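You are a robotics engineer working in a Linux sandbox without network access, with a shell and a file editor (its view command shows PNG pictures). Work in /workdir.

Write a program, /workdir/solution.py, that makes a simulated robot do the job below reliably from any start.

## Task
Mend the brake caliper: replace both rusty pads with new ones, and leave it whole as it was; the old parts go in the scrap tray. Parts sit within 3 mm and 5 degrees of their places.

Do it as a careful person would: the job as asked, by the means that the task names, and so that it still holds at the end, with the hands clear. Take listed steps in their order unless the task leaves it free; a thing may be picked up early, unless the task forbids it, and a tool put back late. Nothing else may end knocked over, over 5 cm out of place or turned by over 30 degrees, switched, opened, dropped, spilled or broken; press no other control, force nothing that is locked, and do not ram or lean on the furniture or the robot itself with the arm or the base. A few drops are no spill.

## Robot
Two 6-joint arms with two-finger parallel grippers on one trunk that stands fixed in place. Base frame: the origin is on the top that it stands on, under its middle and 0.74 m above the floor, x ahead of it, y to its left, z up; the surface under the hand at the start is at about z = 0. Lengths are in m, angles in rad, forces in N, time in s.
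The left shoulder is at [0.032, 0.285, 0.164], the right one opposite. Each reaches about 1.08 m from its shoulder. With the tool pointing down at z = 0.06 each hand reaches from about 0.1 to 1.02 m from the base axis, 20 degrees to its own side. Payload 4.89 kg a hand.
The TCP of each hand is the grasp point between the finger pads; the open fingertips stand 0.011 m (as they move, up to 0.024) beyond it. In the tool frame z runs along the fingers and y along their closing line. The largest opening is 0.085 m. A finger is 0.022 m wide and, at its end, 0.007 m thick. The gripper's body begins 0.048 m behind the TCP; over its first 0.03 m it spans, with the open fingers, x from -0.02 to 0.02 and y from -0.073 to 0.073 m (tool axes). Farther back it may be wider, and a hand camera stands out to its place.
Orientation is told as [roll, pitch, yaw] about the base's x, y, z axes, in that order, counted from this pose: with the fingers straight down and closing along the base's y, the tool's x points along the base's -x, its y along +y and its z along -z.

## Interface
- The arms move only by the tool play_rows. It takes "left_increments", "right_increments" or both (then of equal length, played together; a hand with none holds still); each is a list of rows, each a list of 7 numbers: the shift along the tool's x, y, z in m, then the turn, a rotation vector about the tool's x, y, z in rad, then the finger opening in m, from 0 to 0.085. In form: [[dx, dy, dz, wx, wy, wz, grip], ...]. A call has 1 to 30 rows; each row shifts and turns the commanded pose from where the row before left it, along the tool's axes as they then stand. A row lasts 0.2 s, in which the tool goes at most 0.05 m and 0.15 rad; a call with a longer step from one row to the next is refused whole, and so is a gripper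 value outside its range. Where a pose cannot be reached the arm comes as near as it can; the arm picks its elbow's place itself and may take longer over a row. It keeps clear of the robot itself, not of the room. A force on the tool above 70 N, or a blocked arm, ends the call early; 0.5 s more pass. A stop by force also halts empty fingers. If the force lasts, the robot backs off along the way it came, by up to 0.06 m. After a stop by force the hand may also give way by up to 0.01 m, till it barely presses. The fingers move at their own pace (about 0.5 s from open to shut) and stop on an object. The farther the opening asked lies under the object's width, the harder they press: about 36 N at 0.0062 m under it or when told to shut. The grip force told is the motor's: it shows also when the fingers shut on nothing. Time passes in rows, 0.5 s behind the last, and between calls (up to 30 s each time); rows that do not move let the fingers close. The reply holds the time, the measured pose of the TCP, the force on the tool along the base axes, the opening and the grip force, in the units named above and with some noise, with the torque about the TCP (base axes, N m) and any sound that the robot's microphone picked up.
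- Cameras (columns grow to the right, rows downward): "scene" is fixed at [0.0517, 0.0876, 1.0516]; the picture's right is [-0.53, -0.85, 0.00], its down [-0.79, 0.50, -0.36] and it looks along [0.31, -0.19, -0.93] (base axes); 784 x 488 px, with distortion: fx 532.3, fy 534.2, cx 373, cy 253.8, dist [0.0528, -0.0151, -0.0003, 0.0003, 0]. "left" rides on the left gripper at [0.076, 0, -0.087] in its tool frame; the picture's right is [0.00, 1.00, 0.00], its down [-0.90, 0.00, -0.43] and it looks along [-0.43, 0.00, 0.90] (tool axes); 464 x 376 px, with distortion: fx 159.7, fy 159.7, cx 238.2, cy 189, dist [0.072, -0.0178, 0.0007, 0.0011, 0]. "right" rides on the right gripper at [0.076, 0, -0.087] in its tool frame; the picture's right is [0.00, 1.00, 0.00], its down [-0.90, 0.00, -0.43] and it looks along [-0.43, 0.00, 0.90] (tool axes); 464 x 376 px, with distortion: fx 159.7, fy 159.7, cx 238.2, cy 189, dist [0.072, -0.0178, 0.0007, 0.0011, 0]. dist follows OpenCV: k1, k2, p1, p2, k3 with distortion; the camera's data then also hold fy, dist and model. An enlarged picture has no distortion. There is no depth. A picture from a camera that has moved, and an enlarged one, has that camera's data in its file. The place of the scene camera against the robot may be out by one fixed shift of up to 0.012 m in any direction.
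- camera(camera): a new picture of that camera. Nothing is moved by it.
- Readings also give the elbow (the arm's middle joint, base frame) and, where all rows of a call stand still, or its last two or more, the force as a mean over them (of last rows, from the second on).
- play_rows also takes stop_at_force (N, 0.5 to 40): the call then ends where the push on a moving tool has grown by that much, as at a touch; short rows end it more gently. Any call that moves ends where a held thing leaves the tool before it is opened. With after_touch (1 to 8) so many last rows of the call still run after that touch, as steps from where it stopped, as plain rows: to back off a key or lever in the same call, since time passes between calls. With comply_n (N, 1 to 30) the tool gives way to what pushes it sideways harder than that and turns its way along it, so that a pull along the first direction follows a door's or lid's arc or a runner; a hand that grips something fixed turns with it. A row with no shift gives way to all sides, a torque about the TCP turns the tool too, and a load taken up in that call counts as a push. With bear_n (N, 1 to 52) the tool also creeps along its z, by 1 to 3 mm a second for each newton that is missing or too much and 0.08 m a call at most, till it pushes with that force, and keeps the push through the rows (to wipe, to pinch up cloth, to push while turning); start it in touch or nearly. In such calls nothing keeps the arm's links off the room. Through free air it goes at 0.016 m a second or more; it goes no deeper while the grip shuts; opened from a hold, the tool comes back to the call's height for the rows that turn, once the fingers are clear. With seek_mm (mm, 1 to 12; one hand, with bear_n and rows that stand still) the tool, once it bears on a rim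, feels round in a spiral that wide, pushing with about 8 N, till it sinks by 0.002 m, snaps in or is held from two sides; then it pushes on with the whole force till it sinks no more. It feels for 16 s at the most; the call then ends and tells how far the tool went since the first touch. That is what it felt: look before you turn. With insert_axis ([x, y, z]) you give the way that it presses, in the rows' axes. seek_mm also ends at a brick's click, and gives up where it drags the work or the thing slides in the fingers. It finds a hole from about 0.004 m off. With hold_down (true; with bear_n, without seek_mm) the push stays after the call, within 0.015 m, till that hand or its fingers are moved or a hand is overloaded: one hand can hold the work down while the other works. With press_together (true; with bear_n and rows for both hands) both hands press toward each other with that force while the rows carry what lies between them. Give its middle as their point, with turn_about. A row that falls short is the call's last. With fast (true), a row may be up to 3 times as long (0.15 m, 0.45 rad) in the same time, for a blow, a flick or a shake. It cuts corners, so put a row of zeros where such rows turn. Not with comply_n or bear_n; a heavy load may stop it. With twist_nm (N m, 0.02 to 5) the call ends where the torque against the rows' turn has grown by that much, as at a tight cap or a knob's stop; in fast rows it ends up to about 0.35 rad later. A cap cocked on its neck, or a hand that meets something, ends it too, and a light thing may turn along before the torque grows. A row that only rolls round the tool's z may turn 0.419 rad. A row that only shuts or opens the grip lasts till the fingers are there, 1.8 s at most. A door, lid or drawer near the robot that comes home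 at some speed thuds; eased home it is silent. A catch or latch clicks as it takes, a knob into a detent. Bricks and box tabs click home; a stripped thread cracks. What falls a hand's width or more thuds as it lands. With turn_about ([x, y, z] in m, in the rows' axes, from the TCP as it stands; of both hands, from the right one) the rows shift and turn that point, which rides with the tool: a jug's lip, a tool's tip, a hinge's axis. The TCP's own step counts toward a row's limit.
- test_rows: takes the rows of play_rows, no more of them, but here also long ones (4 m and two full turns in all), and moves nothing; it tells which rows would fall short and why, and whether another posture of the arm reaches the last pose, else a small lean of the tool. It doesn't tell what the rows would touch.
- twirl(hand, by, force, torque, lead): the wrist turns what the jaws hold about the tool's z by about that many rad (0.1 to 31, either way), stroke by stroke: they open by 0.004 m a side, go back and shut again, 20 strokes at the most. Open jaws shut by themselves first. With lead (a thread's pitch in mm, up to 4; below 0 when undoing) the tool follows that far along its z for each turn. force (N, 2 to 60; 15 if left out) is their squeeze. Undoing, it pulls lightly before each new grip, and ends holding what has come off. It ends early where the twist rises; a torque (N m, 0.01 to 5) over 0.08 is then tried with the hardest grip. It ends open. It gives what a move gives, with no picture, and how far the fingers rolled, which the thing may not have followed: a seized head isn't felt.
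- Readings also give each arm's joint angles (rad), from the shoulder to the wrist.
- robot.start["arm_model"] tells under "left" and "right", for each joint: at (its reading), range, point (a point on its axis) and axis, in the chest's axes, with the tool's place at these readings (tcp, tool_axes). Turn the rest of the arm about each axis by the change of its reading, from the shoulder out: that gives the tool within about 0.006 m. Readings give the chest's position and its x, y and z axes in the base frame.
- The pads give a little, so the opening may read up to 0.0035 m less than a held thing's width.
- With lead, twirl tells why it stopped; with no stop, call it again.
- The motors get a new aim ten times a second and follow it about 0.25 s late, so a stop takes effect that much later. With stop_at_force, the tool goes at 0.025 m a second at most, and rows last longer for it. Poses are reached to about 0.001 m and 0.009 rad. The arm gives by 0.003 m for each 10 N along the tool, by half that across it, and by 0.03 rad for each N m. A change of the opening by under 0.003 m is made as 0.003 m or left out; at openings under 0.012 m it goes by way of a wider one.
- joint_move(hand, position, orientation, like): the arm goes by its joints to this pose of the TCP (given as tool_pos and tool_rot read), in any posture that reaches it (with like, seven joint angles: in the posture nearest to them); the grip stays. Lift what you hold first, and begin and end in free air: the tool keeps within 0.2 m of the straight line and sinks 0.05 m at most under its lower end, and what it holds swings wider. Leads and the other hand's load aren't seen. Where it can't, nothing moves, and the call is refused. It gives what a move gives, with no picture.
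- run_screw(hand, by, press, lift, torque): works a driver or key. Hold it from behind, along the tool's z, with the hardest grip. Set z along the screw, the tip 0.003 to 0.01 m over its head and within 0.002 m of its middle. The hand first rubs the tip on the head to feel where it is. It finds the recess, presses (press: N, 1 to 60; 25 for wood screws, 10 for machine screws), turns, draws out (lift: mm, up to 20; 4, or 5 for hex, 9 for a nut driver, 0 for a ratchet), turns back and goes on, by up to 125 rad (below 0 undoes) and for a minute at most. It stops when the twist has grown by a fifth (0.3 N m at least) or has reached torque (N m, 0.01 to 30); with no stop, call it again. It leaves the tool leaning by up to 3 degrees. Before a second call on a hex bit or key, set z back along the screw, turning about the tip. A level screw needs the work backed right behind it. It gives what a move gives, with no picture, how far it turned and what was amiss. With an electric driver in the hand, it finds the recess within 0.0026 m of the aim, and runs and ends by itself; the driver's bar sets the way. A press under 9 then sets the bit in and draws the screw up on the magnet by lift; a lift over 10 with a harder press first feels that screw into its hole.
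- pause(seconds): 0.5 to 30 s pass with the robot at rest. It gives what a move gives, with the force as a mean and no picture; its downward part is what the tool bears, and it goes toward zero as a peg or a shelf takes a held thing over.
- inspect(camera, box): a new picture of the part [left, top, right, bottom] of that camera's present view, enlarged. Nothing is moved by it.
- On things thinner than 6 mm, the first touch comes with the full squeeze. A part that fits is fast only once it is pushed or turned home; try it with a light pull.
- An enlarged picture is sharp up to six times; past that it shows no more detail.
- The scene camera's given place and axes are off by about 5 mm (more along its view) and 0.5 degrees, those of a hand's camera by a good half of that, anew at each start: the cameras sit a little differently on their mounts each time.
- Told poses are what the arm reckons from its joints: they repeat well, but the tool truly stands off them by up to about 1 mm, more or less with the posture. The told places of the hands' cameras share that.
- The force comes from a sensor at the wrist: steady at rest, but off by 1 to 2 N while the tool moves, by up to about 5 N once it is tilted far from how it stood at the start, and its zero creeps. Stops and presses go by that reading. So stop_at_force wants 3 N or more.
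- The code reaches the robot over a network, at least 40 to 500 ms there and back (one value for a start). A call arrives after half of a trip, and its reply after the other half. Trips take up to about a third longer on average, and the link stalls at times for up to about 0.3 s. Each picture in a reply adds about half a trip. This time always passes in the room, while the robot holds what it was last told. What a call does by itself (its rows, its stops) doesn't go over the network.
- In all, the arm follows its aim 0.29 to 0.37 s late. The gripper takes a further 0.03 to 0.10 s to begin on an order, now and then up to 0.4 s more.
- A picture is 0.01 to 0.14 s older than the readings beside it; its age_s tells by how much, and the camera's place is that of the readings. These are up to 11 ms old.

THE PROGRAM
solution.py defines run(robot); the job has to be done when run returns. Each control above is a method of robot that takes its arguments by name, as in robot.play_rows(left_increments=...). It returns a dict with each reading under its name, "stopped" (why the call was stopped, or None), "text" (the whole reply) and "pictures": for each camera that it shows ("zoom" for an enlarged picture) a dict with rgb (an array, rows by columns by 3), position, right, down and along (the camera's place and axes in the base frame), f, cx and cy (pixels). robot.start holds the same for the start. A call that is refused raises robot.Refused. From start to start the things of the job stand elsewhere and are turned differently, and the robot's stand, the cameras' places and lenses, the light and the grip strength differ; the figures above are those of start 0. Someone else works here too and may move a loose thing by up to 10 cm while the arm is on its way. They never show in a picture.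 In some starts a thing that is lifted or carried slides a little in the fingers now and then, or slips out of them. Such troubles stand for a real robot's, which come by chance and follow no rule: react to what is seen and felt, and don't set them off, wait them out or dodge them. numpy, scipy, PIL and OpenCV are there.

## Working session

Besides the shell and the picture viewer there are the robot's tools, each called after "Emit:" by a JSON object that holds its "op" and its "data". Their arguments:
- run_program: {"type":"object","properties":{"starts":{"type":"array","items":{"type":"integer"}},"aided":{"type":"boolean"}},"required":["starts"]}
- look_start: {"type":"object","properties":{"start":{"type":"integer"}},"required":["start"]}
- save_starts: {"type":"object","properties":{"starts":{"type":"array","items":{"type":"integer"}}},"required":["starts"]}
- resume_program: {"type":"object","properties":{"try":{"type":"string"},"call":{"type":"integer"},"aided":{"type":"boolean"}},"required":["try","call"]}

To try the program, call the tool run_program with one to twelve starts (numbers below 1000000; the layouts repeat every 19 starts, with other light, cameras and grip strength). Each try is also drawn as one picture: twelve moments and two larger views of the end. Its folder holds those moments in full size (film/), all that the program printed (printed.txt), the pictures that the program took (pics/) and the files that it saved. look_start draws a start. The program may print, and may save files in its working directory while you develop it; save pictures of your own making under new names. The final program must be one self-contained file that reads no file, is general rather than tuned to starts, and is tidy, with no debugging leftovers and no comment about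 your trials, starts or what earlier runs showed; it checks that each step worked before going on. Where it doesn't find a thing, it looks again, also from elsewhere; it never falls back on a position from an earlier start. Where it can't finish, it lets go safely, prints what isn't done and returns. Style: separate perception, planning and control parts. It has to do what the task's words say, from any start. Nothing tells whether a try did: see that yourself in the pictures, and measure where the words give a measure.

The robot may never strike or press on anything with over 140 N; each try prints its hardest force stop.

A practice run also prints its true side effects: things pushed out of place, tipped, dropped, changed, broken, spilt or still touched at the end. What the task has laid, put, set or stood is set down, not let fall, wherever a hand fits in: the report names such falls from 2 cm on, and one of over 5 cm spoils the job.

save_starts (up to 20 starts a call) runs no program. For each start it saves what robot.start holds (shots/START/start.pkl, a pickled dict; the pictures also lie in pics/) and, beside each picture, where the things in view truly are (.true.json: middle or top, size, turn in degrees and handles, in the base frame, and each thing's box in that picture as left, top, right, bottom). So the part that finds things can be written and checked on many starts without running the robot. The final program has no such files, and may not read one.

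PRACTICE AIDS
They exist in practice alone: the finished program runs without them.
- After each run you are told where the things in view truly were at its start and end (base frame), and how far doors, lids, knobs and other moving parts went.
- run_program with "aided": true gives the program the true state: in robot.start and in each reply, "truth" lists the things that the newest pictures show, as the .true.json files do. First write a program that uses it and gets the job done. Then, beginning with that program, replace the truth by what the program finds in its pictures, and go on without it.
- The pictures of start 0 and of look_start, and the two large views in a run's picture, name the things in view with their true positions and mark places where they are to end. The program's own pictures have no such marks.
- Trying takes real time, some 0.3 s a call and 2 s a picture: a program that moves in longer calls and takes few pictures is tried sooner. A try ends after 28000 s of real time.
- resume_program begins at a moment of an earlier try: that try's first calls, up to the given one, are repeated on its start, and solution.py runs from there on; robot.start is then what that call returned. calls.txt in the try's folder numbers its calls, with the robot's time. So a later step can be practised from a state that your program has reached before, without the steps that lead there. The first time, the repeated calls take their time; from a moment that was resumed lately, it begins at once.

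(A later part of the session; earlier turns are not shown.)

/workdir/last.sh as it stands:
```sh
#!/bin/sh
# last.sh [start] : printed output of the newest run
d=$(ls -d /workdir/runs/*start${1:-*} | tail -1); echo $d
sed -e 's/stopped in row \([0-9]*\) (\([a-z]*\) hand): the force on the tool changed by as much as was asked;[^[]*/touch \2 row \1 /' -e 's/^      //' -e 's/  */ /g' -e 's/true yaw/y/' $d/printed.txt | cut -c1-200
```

```bash
cd /workdir; ./last.sh | grep -v "fit caliper.*like 0.[89]"
```

```text
/workdir/runs/013_start3
find: caliper
find: pad stand
[7 14s] fit pad stand 1 like 0.88 edge 0.85 [ -60.78 -236.04 -0. ] [ 0. -0. -7.9] err [-3.83 -2.38 0. ] y -98.0 tilt 0 0.1s
find: scrap tray
[10 21s] fit scrap tray 1 like 0.79 edge 0.79 [-13.15 255.33 -0. ] [ 0. -0. -0.66] err [-2.51 -2.8 -0. ] y -90.0 tilt 0 0.0s
survey: caliper
[20 45s] mount [ 0.92 0.06 1.32 -1.06 2.79 -1.49] [0.73 0.72 0.73 0.93] [279.88 -60.05] -0.10
[31 76s] mount [ 0.19 -0.23 5.7 1.17 0.87 0.82] [0.74 0.75 0.86 0.94] [279.71 -60.14] 0.11
draw: pin
[35 93s] stop touch left row 8 [319.9 15.8 136.8]
[44 112s] fit pin 2 like 0.73 edge 0.88 [-50.85 -26.29 118.64] [-4.52 0.4 0.17] err [-0.51 -0.25 -0.67] y -90.0 tilt 90 0.3s
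[51 128s] right jaws 0 -> 11.9 30.7 at [-54.55 -25.92 138.2 ] [ 0.11 0.29 -0. 180.09] F [0.3 0.4 0.9]
[57 143s] right jaws 28 -> 28.4 0.0 at [-133.75 -26.36 139.3 ] [ 0.23 0.4 -0. 180.49] F [ 0.8 -0.3 -0.5]
[61 149s] fit pin 2 like 0.76 edge 0.98 [-130.3 -25.83 114.09] [-0.75 -3.18 -0.45] err [-0.61 -0.64 -0.44] y -90.0 tilt 93 0.3s
draw: pin
[65 159s] fit pin 2 like 0.83 edge 0.91 [-50.61 25.54 119.59] [-3.12 1.4 -0.25] err [ 0.52 -0.31 -0.49] y -90.0 tilt 90 0.3s
[72 175s] right jaws 0 -> 11.9 30.7 at [-55.54 25.63 138.8 ] [ -0.23 1.09 0. 179.91] F [0.6 2.6 0.5]
[77 189s] right jaws 28 -> 27.7 0.0 at [-133.74 25.69 138.4 ] [ -0.11 1.2 0. 179.91] F [ 0.1 -0.5 -0.3]
[81 194s] fit pin 2 like 0.73 edge 0.94 [-129.27 25.64 117.44] [ 0.64 -1.16 -0.17] err [ 0.17 -0.59 -0.66] y -90.0 tilt 91 0.3s
lay aside: anti-rattle plate
 the left arm did not get where it was sent
lay aside: anti-rattle plate
[90 220s] fit anti-rattle plate 2 like 0.95 edge 0.95 [ -0.04 0.14 111.68] [-0.35 1.4 0.09] err [-0.3 0.47 -0.33] y -90.0 tilt 0 0.2s
[97 236s] right jaws 0 -> 20.2 31.1 at [ 1.13 -0.37 139.9 ] [-0.13 1.49 0. 0.4 ] F [ 0. -0.7 1.5]
[99 244s] SOUND heard thud
[99 244s] stop stopped in row 13 (right hand): the held thing left the tool; the commanded pose is now th [ 140.9 -170.1 196.7]
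 the right arm stopped in row 13 (right hand): the held thing left the tool; the commanded pose is now the measured one
[100 245s] right jaws 0 -> 0.0 25.2 at [-138.84 -110.02 196.6 ] [-0. 0.29 0. 0.29] F [ 0.6 -0.7 0.6]
find: anti-rattle plate
[102 249s] fit anti-rattle plate 1 like 0.66 edge 0.66 [ -1.89 -53.13 113. ] [-0. 0. 88.54] err [140.72 55.13 110. ] y -82.0 tilt 113 0.1s
lay aside: anti-rattle plate
[107 259s] fit caliper 2 like 0.44 edge 0.62 REJECT [279.24 -59.56 -0. ] [ 0. 0. -0.03] err [-0.76 0.44 -0.5 ] y -90.0 tilt 0 0.2s
 the caliper is not where it was expected
find: caliper
[110 265s] fit caliper 1 like 0.37 edge 0.24 REJECT [264.83 -74.72 0. ] [ -0. -0. -92.27] err [-15.17 -14.72 -0.5 ] y -90.0 tilt 0 0.3s
[111 265s] fit caliper 1 like 0.09 edge 0.07 REJECT [ 399.4 -114.06 0. ] [ -0. 0. -86.23] err [119.4 -54.06 -0.5 ] y -90.0 tilt 0 0.3s
[112 265s] fit caliper 1 like 0.15 edge 0.06 REJECT [ 404.8 -209.12 0. ] [ 0. 0. -79.95] err [ 124.8 -149.12 -0.5 ] y -90.0 tilt 0 0.3s
[113 265s] fit caliper 1 like 0.18 edge 0.11 REJECT [385.81 -77.44 0. ] [-0. -0. 89.07] err [105.81 -17.44 -0.5 ] y -90.0 tilt 0 0.3s
[116 274s] fit caliper 1 like 0.32 edge 0.30 REJECT [262.67 -78.12 0. ] [ 0. 0. -89.] err [-17.33 -18.12 -0.5 ] y -90.0 tilt 0 0.3s
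[119 279s] fit caliper 1 like 0.31 edge 0.10 REJECT [298.81 -94.5 -0. ] [-0. 0. 3.77] err [ 18.81 -34.5 -0.5 ] y -90.0 tilt 0 0.3s
[120 279s] fit caliper 1 like 0.27 edge 0.09 REJECT [467.86 -95.52 0. ] [ -0. -0. -76.34] err [187.86 -35.52 -0.5 ] y -90.0 tilt 0 0.3s
[121 279s] fit caliper 1 like 0.06 edge 0.04 REJECT [ 424.21 -115.22 0. ] [ 0. 0. -14.66] err [144.21 -55.22 -0.5 ] y -90.0 tilt 0 0.4s
[124 288s] fit caliper 1 like 0.41 edge 0.29 REJECT [261.8 -47.42 -0. ] [ 0. -0. -88.64] err [-18.2 12.58 -0.5 ] y -90.0 tilt 0 0.4s
[125 288s] fit caliper 1 like 0.23 edge 0.08 REJECT [352.46 -73.3 0. ] [ 0. -0. 69.28] err [ 72.46 -13.3 -0.5 ] y -90.0 tilt 0 0.3s
[128 295s] fit caliper 1 like 0.49 edge 0.11 REJECT [290.03 -68.5 -0. ] [ -0. 0. -50.49] err [10.03 -8.5 -0.5 ] y -90.0 tilt 0 0.2s
[129 295s] fit caliper 1 like 0.23 edge 0.11 REJECT [537.76 -20.45 -0. ] [ 0. -0. 43.94] err [257.76 39.55 -0.5 ] y -90.0 tilt 0 0.5s
[130 295s] fit caliper 1 like 0.15 edge 0.05 REJECT [ 517.13 -241.99 0. ] [-0. -0. 86.12] err [ 237.13 -181.99 -0.5 ] y -90.0 tilt 0 0.3s
[131 295s] fit caliper 1 like 0.08 edge 0.05 REJECT [ 422.79 -155.92 -0. ] [ 0. 0. -34.22] err [142.79 -95.92 -0.5 ] y -90.0 tilt 0 0.4s
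[135 308s] fit caliper 1 like 0.58 edge 0.33 REJECT [279.49 -71.66 0. ] [0. 0. 0.] err [ -0.51 -11.66 -0.5 ] y -90.0 tilt 0 0.3s
[138 314s] fit caliper 1 like 0.52 edge 0.15 REJECT [295.38 -71.87 0. ] [ 0. 0. 19.7] err [ 15.38 -11.87 -0.5 ] y -90.0 tilt 0 0.3s
[144 326s] fit caliper 1 like 0.16 edge 0.15 REJECT [ 514.95 -261.56 0. ] [-0. -0. 15.94] err [ 234.95 -201.56 -0.5 ] y -90.0 tilt 0 0.5s
[145 326s] fit caliper 1 like 0.09 edge 0.08 REJECT [ 407.2 -195.12 -0. ] [ -0. -0. -48.07] err [ 127.2 -135.12 -0.5 ] y -90.0 tilt 0 0.4s
[146 326s] fit caliper 1 like 0.19 edge 0.06 REJECT [ 503.25 -243.42 0. ] [ 0. -0. 74.53] err [ 223.25 -183.42 -0.5 ] y -90.0 tilt 0 0.3s
 the caliper is nowhere to be seen
find: caliper
[155 347s] fit caliper 1 like 0.38 edge 0.22 REJECT [264.48 -74.16 0. ] [ -0. -0. -92.85] err [-15.52 -14.16 -0.5 ] y -90.0 tilt 0 0.3s
[156 347s] fit caliper 1 like 0.08 edge 0.07 REJECT [ 401.52 -115.51 0. ] [ -0. -0. -82.94] err [121.52 -55.51 -0.5 ] y -90.0 tilt 0 0.3s
[157 347s] fit caliper 1 like 0.15 edge 0.08 REJECT [ 406.2 -212.68 0. ] [ -0. 0. -77.23] err [ 126.2 -152.68 -0.5 ] y -90.0 tilt 0 0.3s
[160 354s] fit caliper 1 like 0.33 edge 0.32 REJECT [262.74 -77.47 0. ] [ -0. -0. -89.98] err [-17.26 -17.47 -0.5 ] y -90.0 tilt 0 0.4s
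[163 359s] fit caliper 1 like 0.33 edge 0.06 REJECT [300.13 -80.3 0. ] [ -0. -0. -62.69] err [ 20.13 -20.3 -0.5 ] y -90.0 tilt 0 0.2s
[164 359s] fit caliper 1 like 0.28 edge 0.07 REJECT [470.56 -91.46 0. ] [ -0. -0. -70.45] err [190.56 -31.46 -0.5 ] y -90.0 tilt 0 0.3s
[165 359s] fit caliper 1 like 0.05 edge 0.03 REJECT [ 402.19 -106.38 0. ] [ 0. -0. -92.59] err [122.19 -46.38 -0.5 ] y -90.0 tilt 0 0.3s
[168 368s] fit caliper 1 like 0.42 edge 0.14 REJECT [267.71 -55.57 -0. ] [ 0. -0. -80.23] err [-12.29 4.43 -0.5 ] y -90.0 tilt 0 0.3s
[169 368s] fit caliper 1 like 0.24 edge 0.09 REJECT [353.92 -72.71 0. ] [-0. -0. 68.24] err [ 73.92 -12.71 -0.5 ] y -90.0 tilt 0 0.3s
[172 374s] fit caliper 1 like 0.49 edge 0.12 REJECT [290.01 -67.9 -0. ] [ -0. -0. -50.38] err [10.01 -7.9 -0.5 ] y -90.0 tilt 0 0.2s
[173 374s] fit caliper 1 like 0.23 edge 0.12 REJECT [539.45 -7.89 -0. ] [-0. -0. 57.27] err [259.45 52.11 -0.5 ] y -90.0 tilt 0 0.3s
[174 374s] fit caliper 1 like 0.15 edge 0.05 REJECT [ 515.62 -241.08 0. ] [-0. -0. 85.33] err [ 235.62 -181.08 -0.5 ] y -90.0 tilt 0 0.3s
[175 374s] fit caliper 1 like 0.07 edge 0.04 REJECT [ 420.91 -157.58 -0. ] [ -0. -0. -31.61] err [140.91 -97.58 -0.5 ] y -90.0 tilt 0 0.4s
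[179 386s] fit caliper 1 like 0.64 edge 0.72 REJECT [279.34 -61.89 0. ] [ 0. 0. -0.21] err [-0.66 -1.89 -0.5 ] y -90.0 tilt 0 0.4s
[182 392s] fit caliper 1 like 0.43 edge 0.02 REJECT [302.14 -77.78 0. ] [-0. -0. 12.09] err [ 22.14 -17.78 -0.5 ] y -90.0 tilt 0 0.2s
[188 403s] fit caliper 1 like 0.17 edge 0.15 REJECT [ 514.22 -262.19 0. ] [-0. 0. 17.12] err [ 234.22 -202.19 -0.5 ] y -90.0 tilt 0 0.3s
[189 403s] fit caliper 1 like 0.09 edge 0.05 REJECT [ 404.05 -178.35 -0. ] [ -0. -0. -74.61] err [ 124.05 -118.35 -0.5 ] y -90.0 tilt 0 0.3s
 the caliper is nowhere to be seen
find: caliper
[198 422s] fit caliper 1 like 0.37 edge 0.23 REJECT [265.04 -74.41 0. ] [ 0. 0. -92.11] err [-14.96 -14.41 -0.5 ] y -90.0 tilt 0 0.3s
[199 422s] fit caliper 1 like 0.07 edge 0.04 REJECT [ 408.97 -115.32 0. ] [ 0. 0. -78.02] err [128.97 -55.32 -0.5 ] y -90.0 tilt 0 0.3s
[200 422s] fit caliper 1 like 0.15 edge 0.08 REJECT [ 406.12 -212.61 0. ] [ -0. -0. -77.47] err [ 126.12 -152.61 -0.5 ] y -90.0 tilt 0 0.3s
[203 429s] fit caliper 1 like 0.32 edge 0.31 REJECT [262.6 -77.79 0. ] [ -0. -0. -89.57] err [-17.4 -17.79 -0.5 ] y -90.0 tilt 0 0.3s
[206 434s] fit caliper 1 like 0.31 edge 0.04 REJECT [301.33 -80.43 0. ] [ -0. -0. -62.65] err [ 21.33 -20.43 -0.5 ] y -90.0 tilt 0 0.2s
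[207 434s] fit caliper 1 like 0.26 edge 0.10 REJECT [468.44 -95.85 0. ] [ 0. 0. -77.01] err [188.44 -35.85 -0.5 ] y -90.0 tilt 0 0.3s
[208 434s] fit caliper 1 like 0.06 edge 0.03 REJECT [ 451.03 -100.25 0. ] [-0. 0. 81.22] err [171.03 -40.25 -0.5 ] y -90.0 tilt 0 0.3s
[211 442s] fit caliper 1 like 0.41 edge 0.12 REJECT [268.01 -55.63 -0. ] [ 0. -0. -80.1] err [-11.99 4.37 -0.5 ] y -90.0 tilt 0 0.3s
[214 448s] fit caliper 1 like 0.50 edge 0.12 REJECT [290.04 -68.59 -0. ] [ -0. -0. -50.35] err [10.04 -8.59 -0.5 ] y -90.0 tilt 0 0.2s
[215 448s] fit caliper 1 like 0.24 edge 0.10 REJECT [537.63 -20.49 -0. ] [ 0. -0. 44.33] err [257.63 39.51 -0.5 ] y -90.0 tilt 0 0.3s
[216 448s] fit caliper 1 like 0.15 edge 0.14 REJECT [ 516.12 -259.72 0. ] [-0. -0. 13.88] err [ 236.12 -199.72 -0.5 ] y -90.0 tilt 0 0.3s
[217 448s] fit caliper 1 like 0.08 edge 0.05 REJECT [ 420.91 -157.98 -0. ] [ 0. 0. -31.74] err [140.91 -97.98 -0.5 ] y -90.0 tilt 0 0.3s
[221 459s] fit caliper 1 like 0.58 edge 0.29 REJECT [279.3 -71.96 0. ] [ 0. 0. -0.37] err [ -0.7 -11.96 -0.5 ] y -90.0 tilt 0 0.3s
[224 464s] fit caliper 1 like 0.54 edge 0.18 REJECT [292.01 -71.02 0. ] [ 0. -0. 16.36] err [ 12.01 -11.02 -0.5 ] y -90.0 tilt 0 0.3s
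[230 476s] fit caliper 1 like 0.17 edge 0.13 REJECT [ 514.15 -262.25 0. ] [-0. 0. 17.73] err [ 234.15 -202.25 -0.5 ] y -90.0 tilt 0 0.3s
[231 476s] fit caliper 1 like 0.09 edge 0.07 REJECT [ 404.1 -171.77 -0. ] [ 0. 0. -81.91] err [ 124.1 -111.77 -0.5 ] y -90.0 tilt 0 0.3s
 the caliper is nowhere to be seen
find: caliper
[240 495s] fit caliper 1 like 0.37 edge 0.22 REJECT [264.48 -74.38 0. ] [ -0. -0. -92.41] err [-15.52 -14.38 -0.5 ] y -90.0 tilt 0 0.3s
[241 495s] fit caliper 1 like 0.08 edge 0.07 REJECT [ 407.53 -113.33 0. ] [ 0. 0. -88.34] err [127.53 -53.33 -0.5 ] y -90.0 tilt 0 0.3s
[242 495s] fit caliper 1 like 0.15 edge 0.09 REJECT [ 400.13 -188.33 0. ] [ 0. 0. -99.27] err [ 120.13 -128.33 -0.5 ] y -90.0 tilt 0 0.3s
[243 495s] fit caliper 1 like 0.17 edge 0.12 REJECT [366.15 -93.79 -0. ] [ -0. -0. -16.8] err [ 86.15 -33.79 -0.5 ] y -90.0 tilt 0 0.3s
[246 503s] fit caliper 1 like 0.32 edge 0.32 REJECT [262.61 -77.73 0. ] [ -0. 0. -89.7] err [-17.39 -17.73 -0.5 ] y -90.0 tilt 0 0.4s
[249 509s] fit caliper 1 like 0.34 edge 0.04 REJECT [296.5 -82.03 0. ] [ 0. -0. -62.49] err [ 16.5 -22.03 -0.5 ] y -90.0 tilt 0 0.3s
[250 509s] fit caliper 1 like 0.26 edge 0.09 REJECT [468.34 -95.42 0. ] [ -0. 0. -76.88] err [188.34 -35.42 -0.5 ] y -90.0 tilt 0 0.3s
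[251 509s] fit caliper 1 like 0.05 edge 0.04 REJECT [ 447.28 -100.07 0. ] [-0. 0. 69.15] err [167.28 -40.07 -0.5 ] y -90.0 tilt 0 0.4s
[254 518s] fit caliper 1 like 0.38 edge 0.09 REJECT [271.5 -58.69 -0. ] [ 0. -0. -76.44] err [-8.5 1.31 -0.5 ] y -90.0 tilt 0 0.3s
[255 518s] fit caliper 1 like 0.25 edge 0.10 REJECT [356.32 -76.86 0. ] [ 0. 0. 75.44] err [ 76.32 -16.86 -0.5 ] y -90.0 tilt 0 0.4s
[258 525s] fit caliper 1 like 0.48 edge 0.10 REJECT [290.81 -68.44 -0. ] [ -0. -0. -50.25] err [10.81 -8.44 -0.5 ] y -90.0 tilt 0 0.3s
[259 525s] fit caliper 1 like 0.24 edge 0.12 REJECT [536.66 -20.28 -0. ] [ 0. -0. 43.47] err [256.66 39.72 -0.5 ] y -90.0 tilt 0 0.3s
[260 525s] fit caliper 1 like 0.14 edge 0.05 REJECT [ 514.83 -239.54 0. ] [-0. -0. 83.19] err [ 234.83 -179.54 -0.5 ] y -90.0 tilt 0 0.3s
[261 525s] fit caliper 1 like 0.07 edge 0.04 REJECT [ 420.63 -157.33 -0. ] [ 0. -0. -31.91] err [140.63 -97.33 -0.5 ] y -90.0 tilt 0 0.3s
[265 536s] fit caliper 1 like 0.57 edge 0.30 REJECT [279.3 -72.56 0. ] [ 0. 0. -0.13] err [ -0.7 -12.56 -0.5 ] y -90.0 tilt 0 0.3s
[268 542s] fit caliper 1 like 0.48 edge 0.09 REJECT [297.78 -73.55 0. ] [ 0. 0. 17.99] err [ 17.78 -13.55 -0.5 ] y -90.0 tilt 0 0.3s
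[274 554s] fit caliper 1 like 0.17 edge 0.14 REJECT [ 514.74 -262.65 0. ] [-0. 0. 16.98] err [ 234.74 -202.65 -0.5 ] y -90.0 tilt 0 0.3s
[275 554s] fit caliper 1 like 0.09 edge 0.07 REJECT [ 408.21 -193.68 -0. ] [ 0. -0. -57.91] err [ 128.21 -133.68 -0.5 ] y -90.0 tilt 0 0.3s
 the caliper is nowhere to be seen
find: caliper
[284 573s] fit caliper 1 like 0.37 edge 0.23 REJECT [265.1 -74.57 0. ] [ 0. 0. -92.13] err [-14.9 -14.57 -0.5 ] y -90.0 tilt 0 0.3s
[285 573s] fit caliper 1 like 0.07 edge 0.03 REJECT [ 410.93 -115.38 0. ] [ 0. 0. -76.07] err [130.93 -55.38 -0.5 ] y -90.0 tilt 0 0.2s
[286 573s] fit caliper 1 like 0.16 edge 0.09 REJECT [ 401.31 -190.71 0. ] [ 0. -0. -98.04] err [ 121.31 -130.71 -0.5 ] y -90.0 tilt 0 0.2s
[289 579s] fit caliper 1 like 0.33 edge 0.30 REJECT [262.69 -76.75 0. ] [ 0. -0. -90.27] err [-17.31 -16.75 -0.5 ] y -90.0 tilt 0 0.3s
[292 585s] fit caliper 1 like 0.32 edge 0.05 REJECT [296.67 -90.07 0. ] [ -0. -0. -51.99] err [ 16.67 -30.07 -0.5 ] y -90.0 tilt 0 0.2s
[293 585s] fit caliper 1 like 0.26 edge 0.10 REJECT [470.4 -89.04 0. ] [ 0. 0. -79.72] err [190.4 -29.04 -0.5 ] y -90.0 tilt 0 0.2s
[294 585s] fit caliper 1 like 0.05 edge 0.02 REJECT [ 403.75 -109.14 0. ] [ -0. 0. -90.69] err [123.75 -49.14 -0.5 ] y -90.0 tilt 0 0.3s
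[297 593s] fit caliper 1 like 0.39 edge 0.11 REJECT [269.63 -50.94 -0. ] [ 0. -0. -84.75] err [-10.37 9.06 -0.5 ] y -90.0 tilt 0 0.3s
[298 593s] fit caliper 1 like 0.26 edge 0.06 REJECT [344.67 -70.03 0. ] [-0. 0. 81.15] err [ 64.67 -10.03 -0.5 ] y -90.0 tilt 0 0.3s
[301 600s] fit caliper 1 like 0.47 edge 0.10 REJECT [292.27 -69.8 -0. ] [ -0. 0. -48.46] err [12.27 -9.8 -0.5 ] y -90.0 tilt 0 0.2s
[302 600s] fit caliper 1 like 0.24 edge 0.10 REJECT [537.74 -20.32 -0. ] [ 0. -0. 44.14] err [257.74 39.68 -0.5 ] y -90.0 tilt 0 0.4s
[303 600s] fit caliper 1 like 0.18 edge 0.13 REJECT [ 516.94 -258.89 0. ] [-0. 0. 7.69] err [ 236.94 -198.89 -0.5 ] y -90.0 tilt 0 0.3s
[304 600s] fit caliper 1 like 0.08 edge 0.05 REJECT [ 425.55 -155.64 -0. ] [ 0. -0. -26.61] err [145.55 -95.64 -0.5 ] y -90.0 tilt 0 0.3s
[308 611s] fit caliper 1 like 0.59 edge 0.32 REJECT [279.21 -72.33 0. ] [ 0. 0. -0.46] err [ -0.79 -12.33 -0.5 ] y -90.0 tilt 0 0.3s
[311 616s] fit caliper 1 like 0.41 edge 0.12 REJECT [304.75 -76.09 0. ] [ 0. -0. 39.78] err [ 24.75 -16.09 -0.5 ] y -90.0 tilt 0 0.3s
[317 628s] fit caliper 1 like 0.16 edge 0.07 REJECT [ 515.47 -244.09 0. ] [-0. -0. 85.83] err [ 235.47 -184.09 -0.5 ] y -90.0 tilt 0 0.3s
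[318 628s] fit caliper 1 like 0.09 edge 0.07 REJECT [ 407.48 -192.37 -0. ] [ 0. 0. -55.41] err [ 127.48 -132.37 -0.5 ] y -90.0 tilt 0 0.3s
[319 628s] fit caliper 1 like 0.19 edge 0.04 REJECT [ 506.99 -246.01 0. ] [ 0. -0. 71.2] err [ 226.99 -186.01 -0.5 ] y -90.0 tilt 0 0.3s
 the caliper is nowhere to be seen
Not done: the anti-rattle plate is not in its place.
Not done: the pin is not in its place.
Not done: the pin is not in its place.
Not done: the rusty pad is not in its place.
Not done: the rusty pad is not in its place.
Not done: the new pad is not in its place.
Not done: the new pad is not in its place.
[325 645s] END cpu 58s wall 650s
```

```bash
cd /workdir && ls && wc -l src/*.py dev/debug.py
```

```text
build.sh
dev
last.sh
mont.py
pics
runs
shots
show_truth.py
solution.py
src
start0
  189 src/10_geometry.py
   97 src/15_shapes.py
  235 src/20_vision.py
  129 src/25_search.py
  280 src/30_planning.py
  124 src/40_control.py
   71 src/45_crew.py
  165 src/50_lookout.py
  240 src/60_job.py
   62 dev/debug.py
 1592 total
```

```bash
cd /workdir && cat src/10_geometry.py src/15_shapes.py
```

```text
"""Replace the two pads of a brake caliper.

One hand holds the caliper down while the other draws the retaining pins back till they
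clear the pads.  The anti-rattle plate waits on the bench, the rusty pads are laid in the
scrap tray, and the new pads, the plate and the pins go in as the leaflet shows.

Every step begins and ends with a look, and the next step follows from what was seen.  So a
thing that has slipped or has been moved is found again, and its step is done again.

The parts of the file: geometry, perception, planning, control, and the job itself.
"""
import collections
import functools
import itertools

import cv2
import numpy as np
from scipy.spatial import ConvexHull
from scipy.spatial.transform import Rotation

# ==========================================================================================
# Geometry: poses (4 x 4 matrices, metres, degrees) and the shapes of the things
# ==========================================================================================

MM = 1e-3
X, Y, Z = np.eye(3)


def turn(axis, degrees):
    return Rotation.from_rotvec(np.asarray(axis, float) * np.radians(degrees)).as_matrix()


def pose(position=(0, 0, 0), rotation=None):
    result = np.eye(4)
    result[:3, 3] = position
    if rotation is not None:
        result[:3, :3] = rotation
    return result


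def inverse(frame):
    return pose(-frame[:3, :3].T @ frame[:3, 3], frame[:3, :3].T)


def apply(frame, points):
    return np.asarray(points) @ frame[:3, :3].T + frame[:3, 3]


def shifted(frame, offset):
    """The frame moved along the base's axes."""
    return pose(offset) @ frame


def nudge(step):
    """The pose for a shift and a rotation vector, given as six numbers."""
    return pose(step[:3], Rotation.from_rotvec(step[3:]).as_matrix())


def rotvec(rotation):
    return Rotation.from_matrix(rotation).as_rotvec()


def unit(vector):
    return vector / max(np.linalg.norm(vector), 1e-12)


def angle(a, b):
    """The angle between two directions."""
    return np.degrees(np.arccos(np.clip(unit(a) @ unit(b), -1, 1)))


def heading(vector):
    return np.degrees(np.arctan2(vector[1], vector[0]))


def apart(a, b):
    """The distance and the turn between two poses."""
    return (np.linalg.norm(a[:3, 3] - b[:3, 3]),
            np.degrees(np.linalg.norm(rotvec(a[:3, :3].T @ b[:3, :3]))))


# A convex piece of one colour.  Its outline is made of points, its bulk of planes.
Solid = collections.namedtuple('Solid', 'colour points planes')


def hull(colour, points, bulk=None):
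    """The solid round the points (mm)."""
    planes = ConvexHull(np.asarray(points if bulk is None else bulk, float) * MM).equations
    return Solid(colour, np.asarray(points, float) * MM, np.unique(planes.round(7), axis=0))


def box(colour, xs, ys, zs, fillet=0.0):
    """A block between the given limits (mm), with rounded edges."""
    limits = np.sort(np.array([xs, ys, zs], float))
    corners = np.array(list(itertools.product(*limits)))
    if not fillet:
        return hull(colour, corners)
    outward = np.sign(corners - limits.mean(1))
    ways = np.array([unit(np.array(way, float)) * (1 + 0.03 * (sum(way) > 1))
                     for way in itertools.product((0, 1), repeat=3) if any(way)])
    points = corners[:, None] + fillet * outward[:, None] * (ways - 1)
    return hull(colour, points.reshape(-1, 3), corners)


def turned(colour, axis, centre, profile, sides=16):
    """A round piece along an axis (0, 1 or 2); profile lists (place on the axis, radius)."""
    phi = np.arange(sides) * 2 * np.pi / sides
    ring = np.c_[np.cos(phi), np.sin(phi)] * 1.01
    return hull(colour, np.vstack([np.insert(centre + radius * ring, axis, at, axis=1)
                                   for at, radius in profile]))


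class Shape:
    """A rigid set of solids.  paint is the colour by which the cameras know it."""

    def __init__(self, name, paint, solids):
        self.name, self.paint, self.solids = name, paint, solids
        self.points = np.vstack([solid.points for solid in solids])
        self.planes = np.vstack([solid.planes for solid in solids]).astype(np.float32)
        self.first_plane = np.cumsum([0] + [len(solid.planes) for solid in solids[:-1]])
        self.colours = np.array([solid.colour for solid in solids])
        self.middle = (self.points.min(0) + self.points.max(0)) / 2
        self.radius = np.linalg.norm(self.points - self.middle, axis=1).max()

    def skin(self):
        """Points all over the surface, closer together on small solids."""
        patches = []
        for solid in self.solids:
            size = np.ptp(solid.points, axis=0).max()
            spacing = np.clip(size / 12, 3 * MM, 10 * MM)
            count = int(1.5 * size / spacing) + 1
            shares = np.array([(i, j, count - i - j) for i in range(count + 1)
                               for j in range(count + 1 - i)]) / count
            points = (shares @ solid.points[ConvexHull(solid.points).simplices]).reshape(-1, 3)
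            kept = np.unique((points / spacing).round(), axis=0, return_index=True)[1]
            patches += [solid.points, points[kept]]
        return np.vstack(patches)


class Thing:
    """A shape at a place.  The place of a thing that rests on a support is counted from that."""

    def __init__(self, shape, place, support=None):
        self.shape, self.place, self.support = shape, place, support

    def at(self, place):
        return Thing(self.shape, place)

    @property
    def pose(self):
        return self.place if self.support is None else self.support.pose @ self.place

    @property
    def centre(self):
        return apply(self.pose, self.shape.middle)

    @property
    def foot(self):
        """The height of the lowest point."""
        return apply(self.pose, self.shape.points)[:, 2].min()

    def hits(self, origin, rays, margin=0.0):
        """How far along each ray each solid begins (rays x solids); inf for a miss."""
        planes, first = self.shape.planes, self.shape.first_plane
        offset = planes[:, :3] @ apply(inverse(self.pose), origin) + planes[:, 3] - margin
        slope = planes[:, :3] @ (rays @ self.pose[:3, :3]).T.astype(np.float32)
        slope[slope == 0] = 1e-12
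        reach = -offset.astype(np.float32)[:, None] / slope
        enter = np.maximum.reduceat(np.where(slope < 0, reach, -np.inf), first)
        leave = np.minimum.reduceat(np.where(slope > 0, reach, np.inf), first)
        return np.where((enter < leave) & (enter > 0), enter, np.inf).T

    def distance(self, points):
        """About how far each point is from the thing; below zero inside it."""
        local = apply(inverse(self.pose), points).astype(np.float32)
        beyond = self.shape.planes[:, :3] @ local.T + self.shape.planes[:, 3:]
        return np.maximum.reduceat(beyond, self.shape.first_plane).min(0)


def together(support, riders):
    """One thing made of a support and what rests on it."""
    solids = [Solid(solid.colour, apply(rider.place, solid.points),
                    solid.planes @ inverse(rider.place))
              for rider in riders for solid in rider.shape.solids]
    shape = support.shape
    return Thing(Shape(shape.name, shape.paint, shape.solids + solids), support.pose)


def caliper_solids():
    """x runs along the pins, away from their heads; the origin is on the bench."""
    solids = [box('wood', (-75, 75), (-100, 100), (0, 14), 1.5),
              turned('brass', 2, (42, -59), [(112, 5.5), (118, 5.5), (129, 2.5)], 8)]
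    for side in (-1, 1):
        solids += [box('red', (28 * side, 56 * side), (-72.2, 72.2), (39, 112.6), 5.5),
                   box('red', (-28, 28), (39.3 * side, 72.3 * side), (100, 112), 1.5),
                   box('red', (-15.5, 15.5), (53.5 * side, 59.5 * side), (112, 115)),
                   box('red', (12.8 * side, 28 * side), (-39.3, 39.3), (40, 50)),
                   turned('red', 0, (26 * side, 119), [(-44, 7.7), (-28.3, 7.7)]),
                   turned('red', 0, (26 * side, 119), [(28.3, 9.1), (49, 9.1)])]
        for end in (-1, 1):
            solids += [
                box('red', (12.8 * side, 28 * side), (39.3 * end, 72 * end), (40, 100), 1.5),
                box('steel', (12 * side, 21 * side), (34 * end, 39 * end), (50, 104)),
                box('wood', (30 * side, 52 * side), (46 * end, 66 * end), (14, 40)),
                turned('red', 0, (21 * end, 76.5), [(56 * side, 16), (62 * side, 15)], 12),
                turned('iron', 0, (56 * end, 98), [(56 * side, 5.5), (62 * side, 5.5)], 6)]
    return solids


def pad_solids(colour, lining):
    """x points to the lining, z to the tab; the origin is amid the back plate's foot."""
    return [box(colour, (-2.5, 2.5), (-38, 38), (0, 61.5), 0.8),
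            box(colour, (-2.5, 2.5), (-35, 35), (61, 78), 0.8),
            box(colour, (-2.5, 2.5), (-14, 14), (77.5, 92), 1.0),
            box('lining', (2.5, 2.5 + lining), (-32.6, 32.6), (3, 51.3), 0.8)]


def tray_solids():
    """y runs along its length; the origin is on the bench."""
    solids = [box('black', (-82, 82), (-102, 102), (0, 4))]
    for side in (-1, 1):
        solids += [box('black', (79 * side, 85 * side), (-99, 99), (0, 28)),
                   box('black', (-79, 79), (99 * side, 105 * side), (0, 28))]
    return solids


CALIPER = Shape('caliper', 'red', caliper_solids())
RUSTY_PAD = Shape('rusty pad', 'rust', pad_solids('rust', 3))
NEW_PAD = Shape('new pad', 'blue', pad_solids('blue', 11))
TRAY = Shape('scrap tray', 'black', tray_solids())
PIN = Shape('pin', 'brass', [
    turned('brass', 0, (0, 0), [(-7.5, 5.2), (-6.7, 6), (6.7, 6), (7.5, 5.2)]),
    turned('brass', 0, (0, 0), [(7.5, 3), (90.5, 3), (96.5, 1.2)])])
PLATE = Shape('anti-rattle plate', 'steel', [
    box('steel', (-19.5, 19.5), (-52, 52), (0, 2)),
    box('steel', (-10, 10), (-10, 10), (2, 22), 2.5)])
STAND = Shape('pad stand', 'wood', [
    box('wood', (-48, 48), (-52, 52), (0, 7)), box('wood', (-22, 22), (-52, 52), (7, 34)),
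    box('wood', (-48, -41), (-52, 52), (7, 34)), box('wood', (41, 48), (-52, 52), (7, 34))])

# Room that is not for the hands: the robot's mast and shoulders, and what stands behind the work.
TRUNK = Shape('trunk', None, [turned('robot', 2, (0, 0), [(0, 65), (900, 65)], 8)] + [
    box('robot', (-40, 125), (250 * side, 500 * side), (0, 230)) for side in (-1, 1)])
BACKDROP = Shape('backdrop', None, [hull('paper', [
    (x, y, z) for y in (-500, 500) for x, z in ((100, 0), (175, 275), (400, 275), (400, 0))])])

# Where the parts belong, in the frame of the caliper or of the stand.
PIN_SEATS = [pose(np.array([-51.3, 26 * side, 119]) * MM) for side in (-1, 1)]
PLATE_SEATS = [pose(112 * MM * Z, turn(Z, yaw)) for yaw in (0, 180)]
PAD_SEATS = [pose(rotation=turn(Z, yaw)) @ pose(np.array([-24.5, 0, 50]) * MM)
             for yaw in (0, 180)]
STAND_SLOTS = [pose(rotation=turn(Z, yaw)) @ pose(np.array([-37, 0, 7.5]) * MM, turn(Y, 3))
               for yaw in (0, 180)]
SEATS = {PIN: PIN_SEATS, PLATE: PLATE_SEATS, NEW_PAD: PAD_SEATS, RUSTY_PAD: PAD_SEATS}
PIN_CLEAR = 74.3 * MM   # drawn so far, a pin's tip has left the pads
PIN_DRAWN = 77.5 * MM   # and so far, its boss still holds it
TRAY_FLOOR = 4 * MM

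# The camera on a hand, in the tool's frame.
CAMERA = pose((0.076, 0, -0.087), turn(Y, -25.45) @ turn(Z, 90))


def fingertip(opening):
    """How far the fingertips stand beyond the TCP."""
    return 0.0238 - 0.0128 * ((opening - 0.01) / 0.075) ** 2


@functools.lru_cache(maxsize=None)
def hand_shape(opening_mm):
    half, tip = opening_mm / 2, fingertip(opening_mm * MM) / MM
    finger = [(half, tip), (half + 9, tip), (half + 13, tip - 40), (half, tip - 40)]
    links = [(half, tip - 38), (half + 28, tip - 44), (68, -66), (70, -92), (8, -85)]
    solids = [box('robot', (-20, 20), (-42, 42), (-100, -48)),
              turned('robot', 2, (0, 0), [(-280, 48), (-100, 40)], 10),
              box('robot', (-58, 102), (-20, 20), (-128, -80))]
    for side, (profile, depth) in itertools.product((-1, 1), ((finger, 11), (links, 19))):
        solids.append(hull('robot', [(x, y * side, z) for x in (-depth, depth)
                                     for y, z in profile]))
    return Shape('hand', None, solids)


def hand(opening, tool=np.eye(4)):
    return Thing(hand_shape(round(opening / MM)), tool)
```

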